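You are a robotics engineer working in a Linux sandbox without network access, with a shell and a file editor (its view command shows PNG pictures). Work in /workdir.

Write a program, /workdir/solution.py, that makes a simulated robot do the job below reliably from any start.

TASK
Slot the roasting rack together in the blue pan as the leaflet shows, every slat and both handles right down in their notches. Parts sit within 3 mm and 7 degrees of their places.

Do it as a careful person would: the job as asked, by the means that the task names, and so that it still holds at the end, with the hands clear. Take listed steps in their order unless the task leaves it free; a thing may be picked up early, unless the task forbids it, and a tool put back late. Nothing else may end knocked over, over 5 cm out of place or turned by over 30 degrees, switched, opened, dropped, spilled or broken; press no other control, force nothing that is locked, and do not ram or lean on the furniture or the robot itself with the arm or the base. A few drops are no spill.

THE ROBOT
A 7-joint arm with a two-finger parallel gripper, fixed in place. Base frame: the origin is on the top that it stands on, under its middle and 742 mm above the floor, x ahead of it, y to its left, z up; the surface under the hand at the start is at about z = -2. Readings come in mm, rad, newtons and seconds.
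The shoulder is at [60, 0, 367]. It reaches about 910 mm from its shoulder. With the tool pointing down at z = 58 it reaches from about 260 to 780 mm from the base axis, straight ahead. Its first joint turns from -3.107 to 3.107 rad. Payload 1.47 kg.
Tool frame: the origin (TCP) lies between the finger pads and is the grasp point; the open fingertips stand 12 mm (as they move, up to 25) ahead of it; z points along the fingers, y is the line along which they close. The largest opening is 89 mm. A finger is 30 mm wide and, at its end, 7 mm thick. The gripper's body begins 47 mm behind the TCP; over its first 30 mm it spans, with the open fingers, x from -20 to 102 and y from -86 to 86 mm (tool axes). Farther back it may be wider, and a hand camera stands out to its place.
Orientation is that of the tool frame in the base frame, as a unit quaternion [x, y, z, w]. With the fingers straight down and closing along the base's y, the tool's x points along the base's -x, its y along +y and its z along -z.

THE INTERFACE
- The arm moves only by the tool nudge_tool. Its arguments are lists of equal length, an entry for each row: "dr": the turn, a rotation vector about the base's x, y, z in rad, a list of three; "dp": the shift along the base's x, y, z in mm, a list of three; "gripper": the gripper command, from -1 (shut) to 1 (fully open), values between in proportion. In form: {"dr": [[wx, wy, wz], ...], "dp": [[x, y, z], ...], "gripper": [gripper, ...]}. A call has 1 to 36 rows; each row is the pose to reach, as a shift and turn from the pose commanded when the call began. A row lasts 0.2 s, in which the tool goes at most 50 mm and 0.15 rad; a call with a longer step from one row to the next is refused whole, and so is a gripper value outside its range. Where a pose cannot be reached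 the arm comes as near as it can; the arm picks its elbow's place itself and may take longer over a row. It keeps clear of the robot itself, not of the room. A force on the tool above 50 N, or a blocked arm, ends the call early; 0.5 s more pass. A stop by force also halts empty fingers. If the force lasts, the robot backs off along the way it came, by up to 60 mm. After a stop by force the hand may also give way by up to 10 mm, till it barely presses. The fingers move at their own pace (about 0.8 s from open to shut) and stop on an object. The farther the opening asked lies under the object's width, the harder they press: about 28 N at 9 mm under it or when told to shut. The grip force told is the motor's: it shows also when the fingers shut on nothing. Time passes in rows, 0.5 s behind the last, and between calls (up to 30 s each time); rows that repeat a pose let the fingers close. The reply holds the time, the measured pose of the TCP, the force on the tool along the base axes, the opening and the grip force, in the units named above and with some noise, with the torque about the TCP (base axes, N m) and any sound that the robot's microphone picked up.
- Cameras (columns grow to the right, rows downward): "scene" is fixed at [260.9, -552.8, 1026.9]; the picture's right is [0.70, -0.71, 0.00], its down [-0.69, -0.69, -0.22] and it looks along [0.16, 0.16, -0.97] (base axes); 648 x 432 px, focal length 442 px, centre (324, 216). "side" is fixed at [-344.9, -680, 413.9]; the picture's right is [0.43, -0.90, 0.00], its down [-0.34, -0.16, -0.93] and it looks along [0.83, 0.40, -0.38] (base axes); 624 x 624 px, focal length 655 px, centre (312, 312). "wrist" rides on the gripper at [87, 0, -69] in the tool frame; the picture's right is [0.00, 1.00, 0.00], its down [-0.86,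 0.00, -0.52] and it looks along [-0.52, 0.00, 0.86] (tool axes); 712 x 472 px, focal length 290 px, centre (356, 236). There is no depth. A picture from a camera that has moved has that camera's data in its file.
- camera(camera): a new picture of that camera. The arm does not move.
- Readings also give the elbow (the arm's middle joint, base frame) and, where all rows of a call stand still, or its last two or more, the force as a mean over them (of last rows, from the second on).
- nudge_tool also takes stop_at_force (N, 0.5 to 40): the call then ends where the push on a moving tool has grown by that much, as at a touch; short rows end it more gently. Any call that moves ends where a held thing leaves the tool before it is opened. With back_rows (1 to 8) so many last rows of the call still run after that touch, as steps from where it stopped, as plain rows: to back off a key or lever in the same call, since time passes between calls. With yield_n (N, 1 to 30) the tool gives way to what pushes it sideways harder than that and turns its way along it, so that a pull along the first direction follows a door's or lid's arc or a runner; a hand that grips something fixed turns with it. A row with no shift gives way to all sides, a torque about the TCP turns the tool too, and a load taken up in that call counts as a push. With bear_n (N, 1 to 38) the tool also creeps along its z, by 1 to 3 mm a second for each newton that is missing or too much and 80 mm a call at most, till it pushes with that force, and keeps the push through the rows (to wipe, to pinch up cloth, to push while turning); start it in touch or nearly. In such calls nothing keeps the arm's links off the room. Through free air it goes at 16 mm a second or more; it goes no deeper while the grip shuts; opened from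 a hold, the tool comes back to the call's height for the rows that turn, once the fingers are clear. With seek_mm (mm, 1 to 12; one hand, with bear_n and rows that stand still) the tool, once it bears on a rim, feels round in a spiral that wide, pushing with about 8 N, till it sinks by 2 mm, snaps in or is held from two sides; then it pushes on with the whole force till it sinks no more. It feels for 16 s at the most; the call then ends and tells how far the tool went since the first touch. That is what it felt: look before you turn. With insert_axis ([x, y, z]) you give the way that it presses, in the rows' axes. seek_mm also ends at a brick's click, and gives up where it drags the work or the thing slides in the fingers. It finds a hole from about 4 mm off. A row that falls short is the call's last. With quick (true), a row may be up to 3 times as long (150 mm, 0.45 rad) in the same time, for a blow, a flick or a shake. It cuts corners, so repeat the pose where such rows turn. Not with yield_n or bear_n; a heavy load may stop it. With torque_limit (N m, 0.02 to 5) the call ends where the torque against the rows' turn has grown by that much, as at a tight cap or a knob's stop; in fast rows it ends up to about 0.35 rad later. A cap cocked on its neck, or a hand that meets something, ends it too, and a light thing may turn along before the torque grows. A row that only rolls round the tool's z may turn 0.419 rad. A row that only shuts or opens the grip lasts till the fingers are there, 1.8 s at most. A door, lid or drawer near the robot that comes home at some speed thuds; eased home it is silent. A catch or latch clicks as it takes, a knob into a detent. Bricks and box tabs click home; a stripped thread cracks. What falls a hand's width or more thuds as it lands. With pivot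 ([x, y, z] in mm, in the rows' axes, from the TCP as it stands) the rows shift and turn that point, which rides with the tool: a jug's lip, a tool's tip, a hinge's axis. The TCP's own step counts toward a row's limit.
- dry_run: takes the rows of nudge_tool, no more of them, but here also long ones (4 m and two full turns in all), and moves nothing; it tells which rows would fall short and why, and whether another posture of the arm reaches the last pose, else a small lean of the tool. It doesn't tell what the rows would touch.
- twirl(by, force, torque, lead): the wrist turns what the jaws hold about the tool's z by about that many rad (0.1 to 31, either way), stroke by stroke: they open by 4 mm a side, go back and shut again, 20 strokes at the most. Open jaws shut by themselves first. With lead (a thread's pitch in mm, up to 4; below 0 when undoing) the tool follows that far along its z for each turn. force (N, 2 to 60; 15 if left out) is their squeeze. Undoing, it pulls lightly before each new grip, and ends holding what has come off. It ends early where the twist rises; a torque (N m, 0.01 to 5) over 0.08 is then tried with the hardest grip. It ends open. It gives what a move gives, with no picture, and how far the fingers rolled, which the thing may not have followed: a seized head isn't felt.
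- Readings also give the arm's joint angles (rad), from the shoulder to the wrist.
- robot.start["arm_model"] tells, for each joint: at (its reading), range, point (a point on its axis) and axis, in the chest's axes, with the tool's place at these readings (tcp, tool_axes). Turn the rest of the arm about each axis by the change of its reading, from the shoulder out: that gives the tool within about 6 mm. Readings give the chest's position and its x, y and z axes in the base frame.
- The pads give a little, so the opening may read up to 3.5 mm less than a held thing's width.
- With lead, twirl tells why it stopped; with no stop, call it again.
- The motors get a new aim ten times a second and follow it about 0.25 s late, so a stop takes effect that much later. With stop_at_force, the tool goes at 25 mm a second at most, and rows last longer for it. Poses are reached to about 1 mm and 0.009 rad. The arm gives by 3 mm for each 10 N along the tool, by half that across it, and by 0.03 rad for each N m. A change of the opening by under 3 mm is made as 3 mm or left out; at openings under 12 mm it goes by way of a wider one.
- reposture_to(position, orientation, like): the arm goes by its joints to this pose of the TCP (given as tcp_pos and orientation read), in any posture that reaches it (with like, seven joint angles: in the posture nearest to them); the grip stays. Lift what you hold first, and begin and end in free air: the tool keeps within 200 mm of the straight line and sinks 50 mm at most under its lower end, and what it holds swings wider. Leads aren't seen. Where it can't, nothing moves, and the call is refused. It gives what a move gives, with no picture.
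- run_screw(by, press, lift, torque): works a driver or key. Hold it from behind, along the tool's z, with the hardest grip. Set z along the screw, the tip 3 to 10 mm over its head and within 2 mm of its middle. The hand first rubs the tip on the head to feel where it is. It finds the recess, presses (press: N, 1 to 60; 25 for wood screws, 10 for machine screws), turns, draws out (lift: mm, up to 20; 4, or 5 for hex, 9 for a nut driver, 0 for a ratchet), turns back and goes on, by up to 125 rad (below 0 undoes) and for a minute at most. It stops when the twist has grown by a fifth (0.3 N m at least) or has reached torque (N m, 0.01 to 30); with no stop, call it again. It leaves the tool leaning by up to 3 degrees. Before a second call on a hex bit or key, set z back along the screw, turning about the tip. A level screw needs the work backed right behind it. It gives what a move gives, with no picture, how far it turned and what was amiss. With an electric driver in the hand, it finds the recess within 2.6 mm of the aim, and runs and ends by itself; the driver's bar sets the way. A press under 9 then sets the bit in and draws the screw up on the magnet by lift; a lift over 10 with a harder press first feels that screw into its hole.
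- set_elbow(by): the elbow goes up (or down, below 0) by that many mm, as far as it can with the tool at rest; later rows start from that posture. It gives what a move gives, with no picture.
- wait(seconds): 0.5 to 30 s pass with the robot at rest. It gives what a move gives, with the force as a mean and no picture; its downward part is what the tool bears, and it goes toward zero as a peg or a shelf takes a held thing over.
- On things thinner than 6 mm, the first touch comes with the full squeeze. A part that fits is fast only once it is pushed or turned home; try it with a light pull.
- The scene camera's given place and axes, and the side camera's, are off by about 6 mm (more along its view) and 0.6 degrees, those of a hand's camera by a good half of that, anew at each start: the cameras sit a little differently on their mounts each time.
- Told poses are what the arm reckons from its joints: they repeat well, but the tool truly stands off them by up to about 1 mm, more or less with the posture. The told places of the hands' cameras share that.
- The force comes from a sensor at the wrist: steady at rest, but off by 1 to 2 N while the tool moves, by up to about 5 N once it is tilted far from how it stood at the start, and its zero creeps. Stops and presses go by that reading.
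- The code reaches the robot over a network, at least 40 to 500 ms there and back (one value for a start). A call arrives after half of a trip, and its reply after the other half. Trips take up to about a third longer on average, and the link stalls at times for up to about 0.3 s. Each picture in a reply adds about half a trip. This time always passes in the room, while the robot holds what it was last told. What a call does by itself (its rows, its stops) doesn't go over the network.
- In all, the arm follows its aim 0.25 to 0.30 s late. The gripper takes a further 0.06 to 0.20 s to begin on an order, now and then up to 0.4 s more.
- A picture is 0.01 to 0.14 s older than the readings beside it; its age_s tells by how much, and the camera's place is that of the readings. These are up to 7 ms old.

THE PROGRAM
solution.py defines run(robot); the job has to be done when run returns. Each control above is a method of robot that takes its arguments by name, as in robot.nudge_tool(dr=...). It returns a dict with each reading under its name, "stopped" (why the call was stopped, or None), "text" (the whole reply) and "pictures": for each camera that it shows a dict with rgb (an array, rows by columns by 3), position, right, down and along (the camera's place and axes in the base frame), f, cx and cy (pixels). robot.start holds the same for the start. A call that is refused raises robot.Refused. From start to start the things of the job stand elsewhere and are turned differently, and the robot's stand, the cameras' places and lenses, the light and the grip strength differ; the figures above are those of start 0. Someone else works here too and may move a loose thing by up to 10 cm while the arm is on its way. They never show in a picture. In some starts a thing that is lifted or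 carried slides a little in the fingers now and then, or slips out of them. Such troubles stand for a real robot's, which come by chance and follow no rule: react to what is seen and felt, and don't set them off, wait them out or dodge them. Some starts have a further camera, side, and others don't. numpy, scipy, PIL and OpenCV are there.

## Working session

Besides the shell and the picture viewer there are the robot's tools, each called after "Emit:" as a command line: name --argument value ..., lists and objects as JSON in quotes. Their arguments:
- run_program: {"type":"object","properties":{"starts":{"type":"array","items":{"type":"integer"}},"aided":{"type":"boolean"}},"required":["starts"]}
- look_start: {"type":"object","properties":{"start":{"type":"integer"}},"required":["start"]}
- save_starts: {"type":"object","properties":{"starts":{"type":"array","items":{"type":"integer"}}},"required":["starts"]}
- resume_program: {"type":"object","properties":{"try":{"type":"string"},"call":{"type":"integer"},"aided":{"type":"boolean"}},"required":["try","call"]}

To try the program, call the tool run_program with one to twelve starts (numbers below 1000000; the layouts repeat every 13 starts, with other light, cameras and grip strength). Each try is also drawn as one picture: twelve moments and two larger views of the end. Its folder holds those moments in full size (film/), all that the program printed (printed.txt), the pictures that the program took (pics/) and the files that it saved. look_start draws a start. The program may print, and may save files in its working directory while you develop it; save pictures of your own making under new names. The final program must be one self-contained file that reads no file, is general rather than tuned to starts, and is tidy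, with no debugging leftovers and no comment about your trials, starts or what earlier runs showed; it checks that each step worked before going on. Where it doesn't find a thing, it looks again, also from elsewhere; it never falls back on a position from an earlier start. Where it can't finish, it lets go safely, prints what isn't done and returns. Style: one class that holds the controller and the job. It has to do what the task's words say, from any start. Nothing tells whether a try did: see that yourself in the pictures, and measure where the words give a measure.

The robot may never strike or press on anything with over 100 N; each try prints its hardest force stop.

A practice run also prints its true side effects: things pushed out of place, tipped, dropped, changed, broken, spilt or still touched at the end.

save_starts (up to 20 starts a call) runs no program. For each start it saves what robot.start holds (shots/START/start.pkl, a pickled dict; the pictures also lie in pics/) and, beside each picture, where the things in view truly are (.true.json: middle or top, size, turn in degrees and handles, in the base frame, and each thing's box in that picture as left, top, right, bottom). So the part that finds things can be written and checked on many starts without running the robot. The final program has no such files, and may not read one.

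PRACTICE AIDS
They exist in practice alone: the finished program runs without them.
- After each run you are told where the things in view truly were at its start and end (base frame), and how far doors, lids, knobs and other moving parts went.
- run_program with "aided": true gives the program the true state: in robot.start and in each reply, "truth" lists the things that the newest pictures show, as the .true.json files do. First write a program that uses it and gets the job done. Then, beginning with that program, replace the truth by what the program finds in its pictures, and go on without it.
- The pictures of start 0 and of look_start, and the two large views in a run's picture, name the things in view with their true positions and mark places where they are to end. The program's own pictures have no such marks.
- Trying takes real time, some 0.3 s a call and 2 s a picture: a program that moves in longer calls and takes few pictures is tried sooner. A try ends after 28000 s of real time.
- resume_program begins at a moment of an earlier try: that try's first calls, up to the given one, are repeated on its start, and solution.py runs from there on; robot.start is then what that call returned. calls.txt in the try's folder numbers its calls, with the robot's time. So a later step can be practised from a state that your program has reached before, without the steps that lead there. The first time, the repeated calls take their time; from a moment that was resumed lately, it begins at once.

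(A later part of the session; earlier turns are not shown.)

View /workdir/v/a.png

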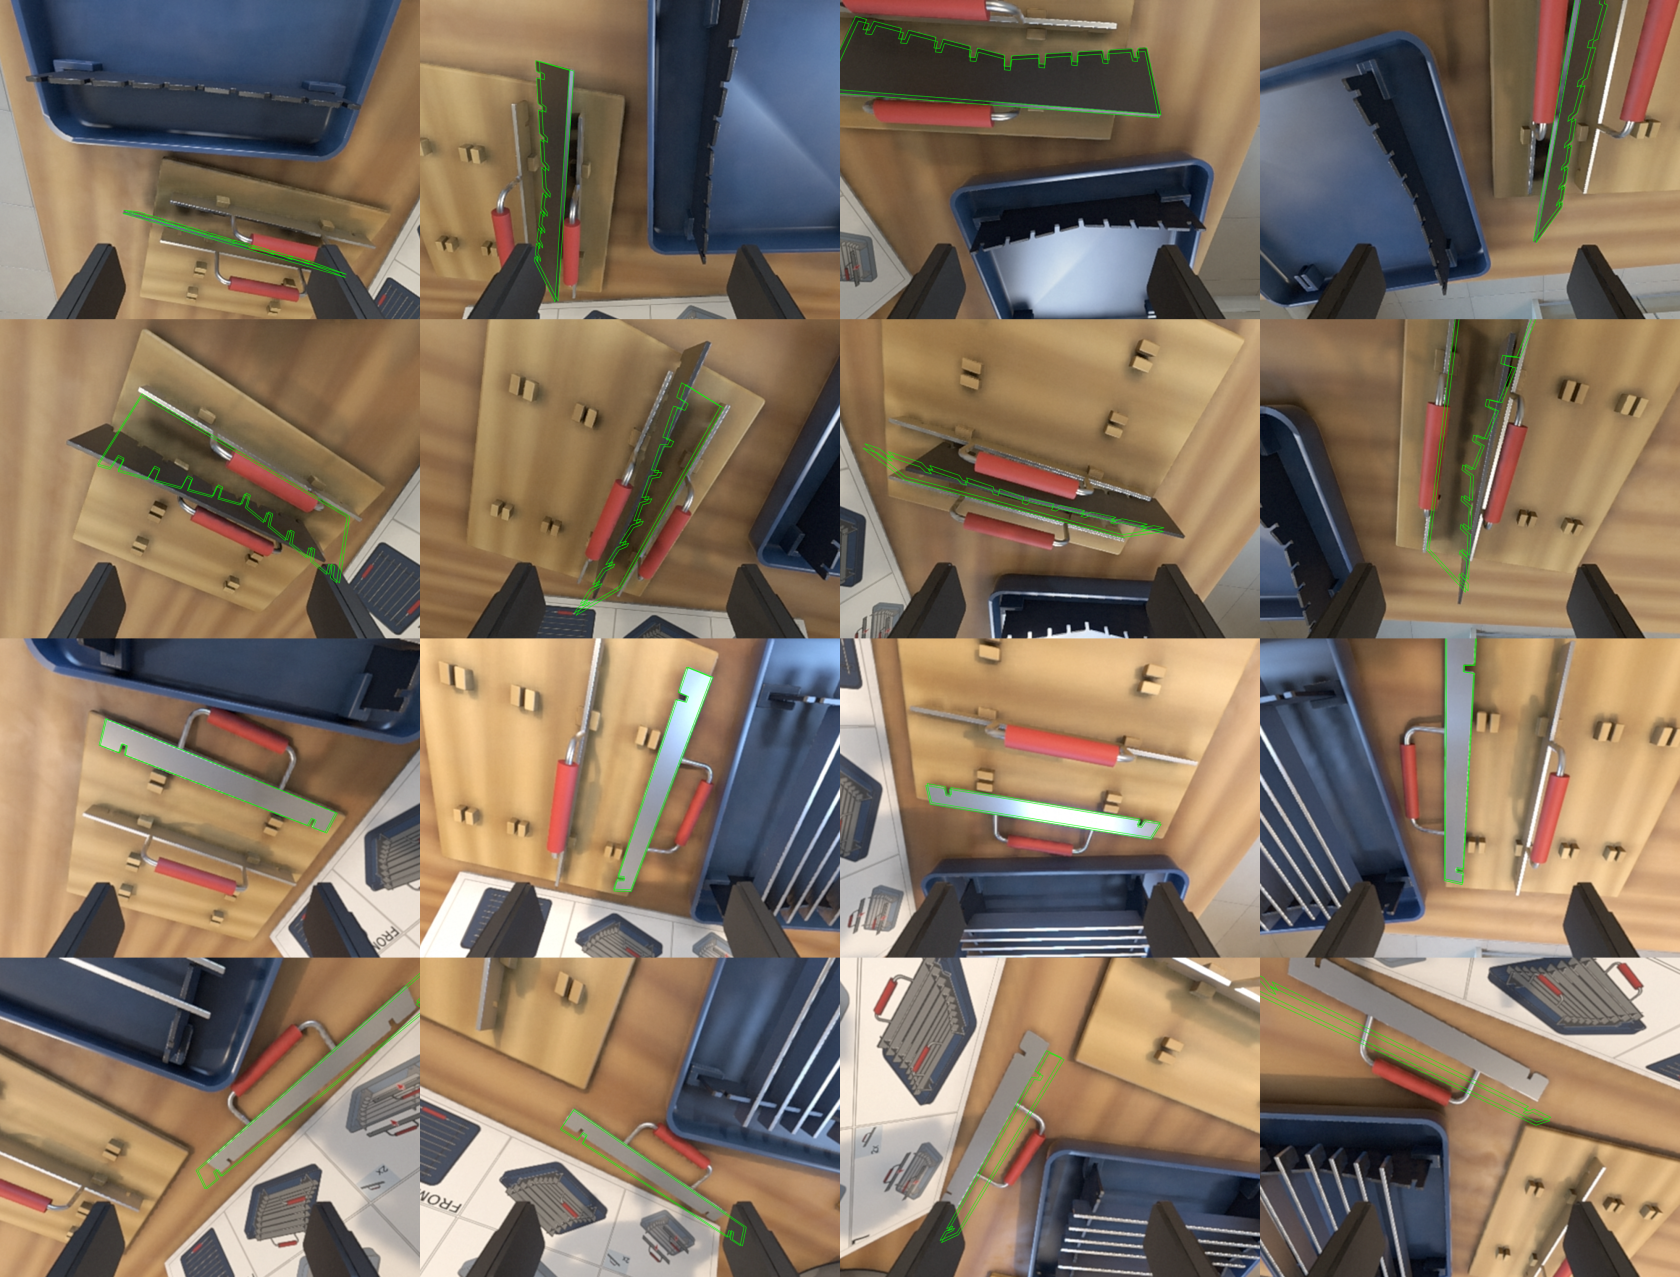

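```bash
cd /workdir && wc -l sol.py && sed -n 1,420p sol.py
```

```text
1897 sol.py
"""Slots the roasting rack together in the blue pan, in the leaflet's order.

Lengths are in mm, angles in rad, forces in N. A pose on the table is (x, y, yaw) in the base
frame. The x axis of a part runs along it, that of a board along its slots, and that of the pan
along its long side, as the slats will. Heights count from the table or from a part's lower edge.
"""
from contextlib import suppress
from itertools import product
from types import SimpleNamespace

import cv2
import numpy as np
from scipy import ndimage
from scipy.optimize import least_squares
from scipy.spatial.transform import Rotation

UP = np.array([0.0, 0.0, 1.0])

# The arm and the hand.
SHOULDER = np.array([60.0, 0.0, 367.0])
WRIST_BACK, WRIST_ASIDE, WRIST_REACH = 246.7, 76.0, 640.0
NEAREST, EASY_REACH = 205.0, (235.0, 694.0)
EASY_TWIST, MAX_TWIST = 2.4, 2.95
STAND = (-135.0, 135.0, -145.0, 230.0)
MAX_OPENING, FINGERTIP = 89.0, 24.0
CARRY_HEIGHT, SURVEY_HEIGHT, HEADROOM = 200.0, 345.0, 100.0

# The pan, the boards and the parts.
RIM_HALF, RIM_HEIGHT, PAN_FLOOR = (147.1, 124.6), 36.0, 4.0
BOARD_TOP, BLOCK_AT, HOLDER_HALF, MAX_SLANT = 12.0, 60.0, 8.0, 0.5
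PLATE_AT, NOTCH_PITCH, NOTCH_RISE, LOWEST_SEAT = 95.0, 24.0, 5.43, 28.0
BAR_HEIGHT, RED_HEIGHT, MAX_ROLL = 22.0, 58.0, 0.08
MAP_CELL = 4.0
MAP_AXIS = np.arange(-1150, 1151, MAP_CELL)

# half: half length; top: height of the upper edge at the middle and at the end; crown: where
# shut fingertips land on the middle; grip: height of the TCP; entry: depth of the joint;
# balance: height of the centre of mass; stations: how far off its middle it may be taken;
# probes: where it is pressed home (along, height).
PLATE = SimpleNamespace(name="plate", half=106.0, top=(42.0, 66.0), crown=45.4, grip=44.0,
                        thick=3.0, jaws=24.0, entry=19.0, balance=27.5, stations=(72, 92),
                        probes=[(0, 45.4)])
SLAT = SimpleNamespace(name="slat", half=114.0, top=(22.0, 22.0), crown=22.0, grip=29.0,
                       thick=3.0, jaws=19.0, entry=18.0, balance=11.0, stations=(25, 50, 75, 100),
                       probes=[(0, 22.0)])
HANDLE = SimpleNamespace(name="handle", half=114.0, top=(22.0, 22.0), crown=65.0, grip=58.0,
                         thick=14.0, jaws=34.0, entry=18.0, stations=(8, 15, 22),
                         probes=[(-76, 22.0), (76, 22.0)])


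class Unfinished(Exception):
    """A step could not be brought to a good end."""


class Astray(Unfinished):
    """A part is neither in the fingers nor where it belongs."""


def wrap(angle):
    return (angle + np.pi) % (2 * np.pi) - np.pi


def heading(yaw):
    return np.array([np.cos(yaw), np.sin(yaw), 0.0])


def turn(vector):
    return Rotation.from_rotvec(vector).as_matrix()


def turn_between(old, new):
    return Rotation.from_matrix(new @ old.T).as_rotvec()


def upright(yaw):
    """The tool pointing down, with its x axis (the camera's side) along yaw."""
    ahead = heading(yaw)
    return np.column_stack([ahead, np.cross(-UP, ahead), -UP])


def bearing(point):
    return np.arctan2(point[1] - SHOULDER[1], point[0] - SHOULDER[0])


def radius(points):
    return np.linalg.norm(np.asarray(points)[..., :2] - SHOULDER[:2], axis=-1)


def within(point, near, far):
    """The point, moved along its bearing into the given ring round the shoulder."""
    flat = SHOULDER + heading(bearing(point)) * np.clip(radius(point), near, far)
    return np.array([flat[0], flat[1], point[2]])


def nearest(height):
    """How near the upright tool may come at that height without the elbow jutting out behind."""
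    return np.interp(height, (165, 280, 345), (EASY_REACH[0], 300, 315))


def farthest(height):
    """How far from the shoulder the upright tool easily goes at that height."""
    return WRIST_ASIDE - 10 + np.sqrt(WRIST_REACH ** 2 - (height + WRIST_BACK - SHOULDER[2]) ** 2)


def lean_and_twist(point, rot):
    """Splits an orientation into its lean from upright and the roll that the wrist needs."""
    axis = np.cross(-UP, rot[:, 2])
    sine = np.linalg.norm(axis)
    lean = axis * np.arctan2(sine, -rot[2, 2]) / max(sine, 1e-9)
    ahead = turn(-lean) @ rot[:, 0]
    return lean, wrap(bearing(point) - np.arctan2(ahead[1], ahead[0]))


def reachable(point, rot, twist=EASY_TWIST):
    wrist = point - WRIST_BACK * rot[:, 2] - SHOULDER
    along = wrist @ rot[:, 2]
    across = np.linalg.norm(wrist - along * rot[:, 2])
    return (np.hypot(across - WRIST_ASIDE, along) <= WRIST_REACH
            and np.hypot(*wrist[:2]) >= NEAREST and abs(lean_and_twist(point, rot)[1]) <= twist)


def strain(point, rot):
    """How unwelcome a pose is to the wrist; infinite where the arm cannot take it."""
    if not reachable(point, rot, MAX_TWIST):
        return np.inf
    twist = abs(lean_and_twist(point, rot)[1])
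    return 2 * twist + 40 * max(0, twist - EASY_TWIST)


def fingertip(opening):
    """How far the fingertips stand ahead of the TCP; they swing on an arc."""
    return FINGERTIP - 54.3 + np.sqrt(55.0 ** 2 - (opening / 2 - 9.0) ** 2)


def clearance(point, rot, opening, obstacles, held=0.0):
    """How far the hand keeps off the given points while it shuts to the width held."""
    x, y, z = ((obstacles - point) @ rot).T
    back = fingertip(opening) - z
    width = opening / 2 + np.interp(back, (5.5, 6.5, 45, 58, 75), (7, 14.5, 14.5, 29, 45))
    between = np.minimum(held / 2 - np.abs(y), 25 - back) - 1
    fingers = np.max([np.abs(x) - 16, np.abs(y) - width, -back, between], axis=0)
    body = np.max([np.abs(x - 31) - 71, np.abs(y) - 30, z + 47], axis=0)
    return np.minimum(fingers, body).min(initial=99.0)


def placed(pose, points):
    """Points given in a thing's own frame, in the frame in which it has that pose."""
    return np.asarray(points, float) @ turn(UP * pose[2]).T + [pose[0], pose[1], 0.0]


def shifted(pose, change):
    """A pose moved and turned in its own frame."""
    return np.array([*placed(pose, [change[0], change[1], 0.0])[:2], pose[2] + change[2]])


def pose_along(point, ahead):
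    return np.array([point[0], point[1], np.arctan2(ahead[1], ahead[0])])


def relative(pose, points):
    """The inverse of placed."""
    return (np.asarray(points, float) - [pose[0], pose[1], 0.0]) @ turn(UP * pose[2])


def outline(half, count, corner=0.0):
    """Points along the four sides of a rectangle, and the outward normals there."""
    points, normals = [], []
    for axis in (0, 1):
        run = np.linspace(-1, 1, count) * (half[1 - axis] - corner)
        for side in (-1, 1):
            normal = np.eye(3)[axis] * side
            points.append(normal * half[axis] + np.outer(run, np.eye(3)[1 - axis]))
            normals.append(np.tile(normal, (count, 1)))
    return np.vstack(points), np.vstack(normals)


def gap_between(thing, other, shift):
    """The clearance of two things once the first is shifted; below zero where they overlap."""
    gap = -np.inf
    for yaw in np.add.outer([thing.pose[2], other.pose[2]], [0, np.pi / 2]).ravel():
        extent = sum(np.abs(heading(yaw - t.pose[2])[:2]) @ t.half for t in (thing, other))
        apart = (thing.pose[:2] + shift - other.pose[:2]) @ heading(yaw)[:2]
        gap = np.maximum(gap, np.abs(apart) - extent)
    return gap


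def grid(xs, ys, z):
    """Points indexed [x, y]; z is one height, or one for each x."""
    x, y = np.meshgrid(xs, ys, indexing="ij")
    return np.stack([x, y, np.zeros_like(x) + np.reshape(z, (-1, 1))], axis=-1)


def profile(kind, xs):
    """The heights of a part's lower and upper edge at places along it."""
    xs = np.abs(xs)
    upper = np.interp(xs, (0, kind.half), kind.top)
    if kind is not PLATE:
        return np.where(np.abs(xs - PLATE_AT) < 2.3, 8.0, 0.0), upper
    notch = np.round(xs / NOTCH_PITCH)
    notched = np.abs(xs - notch * NOTCH_PITCH) < 2.3
    return np.zeros_like(xs), np.where(notched, 32 + notch * NOTCH_RISE, upper)


def skin(kind, step):
    """A part's surface in patches: their places, their normals as long as their areas, and
    whether they are dull rather than mirroring."""
    xs = np.arange(step / 2 - kind.half, kind.half, step)
    lower, upper = profile(kind, xs)
    rows = int(kind.top[0] / min(step, 7.0))
    patches = []
    for side in (-1, 1):
        patches += [(xs, side * 1.5, lower + share * (upper - lower),
                     0, side * step * (upper - lower) / rows, kind is PLATE)
                    for share in (np.arange(rows) + 0.5) / rows]
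        patches += [(xs, side * 0.75, lower, -1.5 * step, 0, True),
                    (xs, side * 0.75, upper, 1.5 * step, 0, True)]
        if kind is HANDLE:
            red, post = xs[np.abs(xs) < 38], np.arange(BAR_HEIGHT + step / 2, RED_HEIGHT, step)
            for aside in (-5.25, -1.75, 1.75, 5.25):
                patches += [(red, aside, RED_HEIGHT, side * 3.5 * step, 0, True),
                            (red, 0, RED_HEIGHT + aside, 0, side * 3.5 * step, True)]
            patches += [(x, 0, post, 0, side * 5 * step, True) for x in (-50, 50)]
    x, y, z, up, out, dull = np.hstack([np.broadcast_arrays(*patch) for patch in patches])
    return np.column_stack([x, y, z]), np.column_stack([0 * x, out, up]), dull


def contour(kind, step):
    """Points all round a part's middle plane, and the outward normals there."""
    xs = np.linspace(-kind.half, kind.half, 2000)
    lower, upper = profile(kind, xs)
    x, z = np.r_[xs, xs[::-1], xs[0]], np.r_[lower, upper[::-1], lower[0]]
    run = np.r_[0, np.cumsum(np.hypot(np.diff(x), np.diff(z)))]
    stations = np.arange(0, run[-1], step)
    points = np.column_stack([np.interp(stations, run, values) for values in (x, 0 * x, z)])
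    return points, np.cross([0, 1, 0], np.gradient(points, step, axis=0))


def axes_of(picture):
    axes = np.column_stack([picture["right"], picture["down"], picture["along"]])
    return Rotation.from_matrix(axes).as_matrix()


def peak(values):
    """The index of the largest value, with its fraction."""
    i = int(np.argmax(values))
    if i in (0, len(values) - 1):
        return float(i)
    before, top, after = values[i - 1:i + 2]
    return i + 0.5 * (before - after) / min(before - 2 * top + after, -1e-9)


class RackBuilder:
    """The controller and the job."""

    def __init__(self, robot):
        self.robot = robot
        self.reading = robot.start
        self.aim, self.aim_rot = self.tool()
        self.jaws = MAX_OPENING
        self.table = 0.0
        picture = robot.start["pictures"]["wrist"]
        self.camera_place = (picture["position"] - self.aim) @ self.aim_rot
        self.camera_axes = self.aim_rot.T @ axes_of(picture)
        self.mount = np.zeros(6)
        self.pan = SimpleNamespace(name="pan", half=RIM_HALF, pose=None, slid=np.zeros(3),
                                   slots=[])
        self.slat_board = self.new_board("slat board", 117.5, 31.0, 8.0, [SLAT] * 7)
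        self.plate_board = self.new_board("plate board", 110.0, 50.0, 12.0,
                                          [HANDLE, HANDLE, PLATE, PLATE])
        self.things = [self.pan, self.slat_board, self.plate_board]
        self.seats = self.leaflet()
        self.surveys = []
        self.room_map = None
        self.held = None
        self.off_grip = np.zeros(3)
        self.loose = []
        self.dice = np.random.default_rng(0)

    @staticmethod
    def new_board(name, half_width, pitch, block_height, kinds):
        slots = [SimpleNamespace(y=pitch * (i - (len(kinds) - 1) / 2), kind=kind)
                 for i, kind in enumerate(kinds)]
        return SimpleNamespace(name=name, half=(130.0, half_width), pose=None, slid=np.zeros(3),
                               slots=slots, block_height=block_height)

    @staticmethod
    def leaflet():
        """The parts' places in the pan: plates, slats from the middle outward, handles."""
        seats = [SimpleNamespace(kind=PLATE, at=np.array([side * PLATE_AT, 0, PAN_FLOOR]),
                                 yaw=np.pi / 2, done=False) for side in (1, -1)]
        for notch in (0, 1, -1, 2, -2, 3, -3, 4, -4):
            at = np.array([0, notch * NOTCH_PITCH, LOWEST_SEAT + abs(notch) * NOTCH_RISE])
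            seats.append(SimpleNamespace(kind=HANDLE if abs(notch) == 4 else SLAT, at=at,
                                         yaw=0.0, done=False))
        return seats

    def note(self, *words):  # DEV
        pass  # DEV

    # ---------------------------------------------------------------- moving

    def tool(self):
        return (np.array(self.reading["tcp_pos"], float),
                Rotation.from_quat(self.reading["orientation"]).as_matrix())

    def world(self, pose, points):
        return placed(pose, points) + UP * self.table

    def follow(self, path, **options):
        """Sends poses as rows and keeps track of the commanded pose. True if it was stopped."""
        for first in range(0, len(path), 36):
            rows = path[first:first + 36]
            self.reading = self.robot.nudge_tool(
                dp=[(point - self.aim).tolist() for point, _ in rows],
                dr=[turn_between(self.aim_rot, rot).tolist() for _, rot in rows],
                gripper=[2 * self.jaws / MAX_OPENING - 1] * len(rows), **options)
            if self.held and ("left the tool" in (self.reading["stopped"] or "")
                              or not self.grips(self.held.thick, MAX_OPENING)):
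                self.aim, self.aim_rot = self.tool()
                name = self.held.name
                self.forget_hold()
                raise Astray("a %s slipped out of the fingers" % name)
            if not self.reading["stopped"]:
                self.aim, self.aim_rot = rows[-1]
                continue
            way = rows[-1][0] - self.aim
            if options and way @ way > 0.01:
                share = (self.tool()[0] - self.aim) @ way / (way @ way)
                self.aim = self.aim + share * way
                self.aim_rot = turn(np.clip(share, 0, 1)
                                    * turn_between(self.aim_rot, rows[-1][1])) @ self.aim_rot
            else:
                self.aim, self.aim_rot = self.tool()
            return True
        return False

    def move(self, point, rot=None, step=40.0, dwell=0, **options):
        """A straight move, by step mm a row. True if it was stopped."""
        rot = self.aim_rot if rot is None else rot
        way, spin = point - self.aim, turn_between(self.aim_rot, rot)
        count = int(max(np.linalg.norm(way) / step, np.linalg.norm(spin) / 0.13)) + 1
        shares = list(np.arange(1, count + 1) / count) + [1.0] * dwell
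        return self.follow([(self.aim + s * way, turn(s * spin) @ self.aim_rot) for s in shares],
                           **options)

    def travel(self, point, rot, height=CARRY_HEIGHT):
        """Goes to a pose in free air. An upper arm that has wound round is unwound on the way."""
        if not self.held and abs(self.reading["joint angles"][2]) > np.pi / 2:
            high = within([*self.aim[:2], self.table + SURVEY_HEIGHT], 420.0, 480.0)
            self.cross_to(high, upright(bearing(high)), height)
            self.unwind(high, upright(bearing(high)))
        self.cross_to(point, rot, height)
        self.raise_elbow()

    def cross_to(self, point, rot, height):
        """Up to that height, across and down, the wrist rolling within its range."""
        level = max(self.table + height, point[2])
        far = farthest(level)
        start = within([*self.aim[:2], max(level, self.aim[2])], NEAREST, far)
        end = within([*point[:2], level], NEAREST, far)
        lean0, twist0 = lean_and_twist(self.aim, self.aim_rot)
        lean1, twist1 = lean_and_twist(point, rot)
        twist0 += 2 * np.pi * round((self.reading["joint angles"][6] - twist0) / (2 * np.pi))
        shares = np.linspace(0, 1, 200)
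        fine = [(self.aim + s * (start - self.aim), self.aim_rot) for s in shares]
        for s in shares:
            spot = within(start + s * (end - start), min(300.0, *radius([start, end])), far)
            yaw = bearing(spot) - twist0 - s * (twist1 - twist0)
            fine.append((spot, turn(lean0 + s * (lean1 - lean0)) @ upright(yaw)))
        fine += [(end + s * (point - end), rot) for s in shares]
        path = fine[:1]
        for here, ahead in zip(fine, fine[1:]):
            if (np.linalg.norm(ahead[0] - path[-1][0]) > 45
                    or np.trace(ahead[1] @ path[-1][1].T) < 1 + 2 * np.cos(0.14)):
                path.append(here)
        if self.follow(path[1:] + [(point, rot)] * 2):
            raise Unfinished("the arm was stopped on its way: " + self.reading["stopped"])
        if self.off_aim() > 1:
            self.unwind(point, rot)
        spot, spot_rot = self.tool()
        self.aim = self.aim + 0.3 * (spot - self.aim)
        self.aim_rot = turn(0.3 * turn_between(self.aim_rot, spot_rot)) @ self.aim_rot

    def off_aim(self):
        """How far the tool is from the commanded pose; 1 is more than free air explains."""
        point, rot = self.tool()
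        return max(np.linalg.norm(point - self.aim) / 5,
                   np.linalg.norm(turn_between(rot, self.aim_rot)) / 0.03)

    def unwind(self, point, rot):
        """Takes the pose with the elbow up and the wrist in the middle of its range."""
        like = [bearing(point), 0.2, 0.0, 2.0, 0.0, 1.0, lean_and_twist(point, rot)[1]]
        self.note('unwind', self.reading['joint angles'], self.off_aim())  # DEV
        try:
            self.reading = self.robot.reposture_to(
                position=point.tolist(), like=[float(angle) for angle in like],
                orientation=Rotation.from_matrix(rot).as_quat().tolist())
        except self.robot.Refused:
            if self.off_aim() > 1:
                raise Unfinished("the arm cannot reach a place that it needs") from None
            return
        self.aim, self.aim_rot = self.tool()

    def raise_elbow(self):
        """Keeps the elbow on top, for it wanders sideways, toward any wall beside the robot."""
        for _ in range(2):
            if abs(np.cross(heading(bearing(self.aim)), self.reading["elbow"] - SHOULDER)[2]) > 40:
                self.note('elbow', self.reading['joint angles'])  # DEV
                with suppress(self.robot.Refused):
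                    self.reading = self.robot.set_elbow(by=300)

    def set_jaws(self, opening):
        self.jaws = opening
        self.move(self.aim, dwell=1)

    def shut_at_floor(self):
        """Shuts the fingers bit by bit, the hand drawing back as their tips swing forward."""
        while 30 < self.jaws > self.reading["opening"] - 2:
            before, self.jaws = self.jaws, self.jaws - 7
            back = fingertip(self.jaws) - fingertip(before)
```

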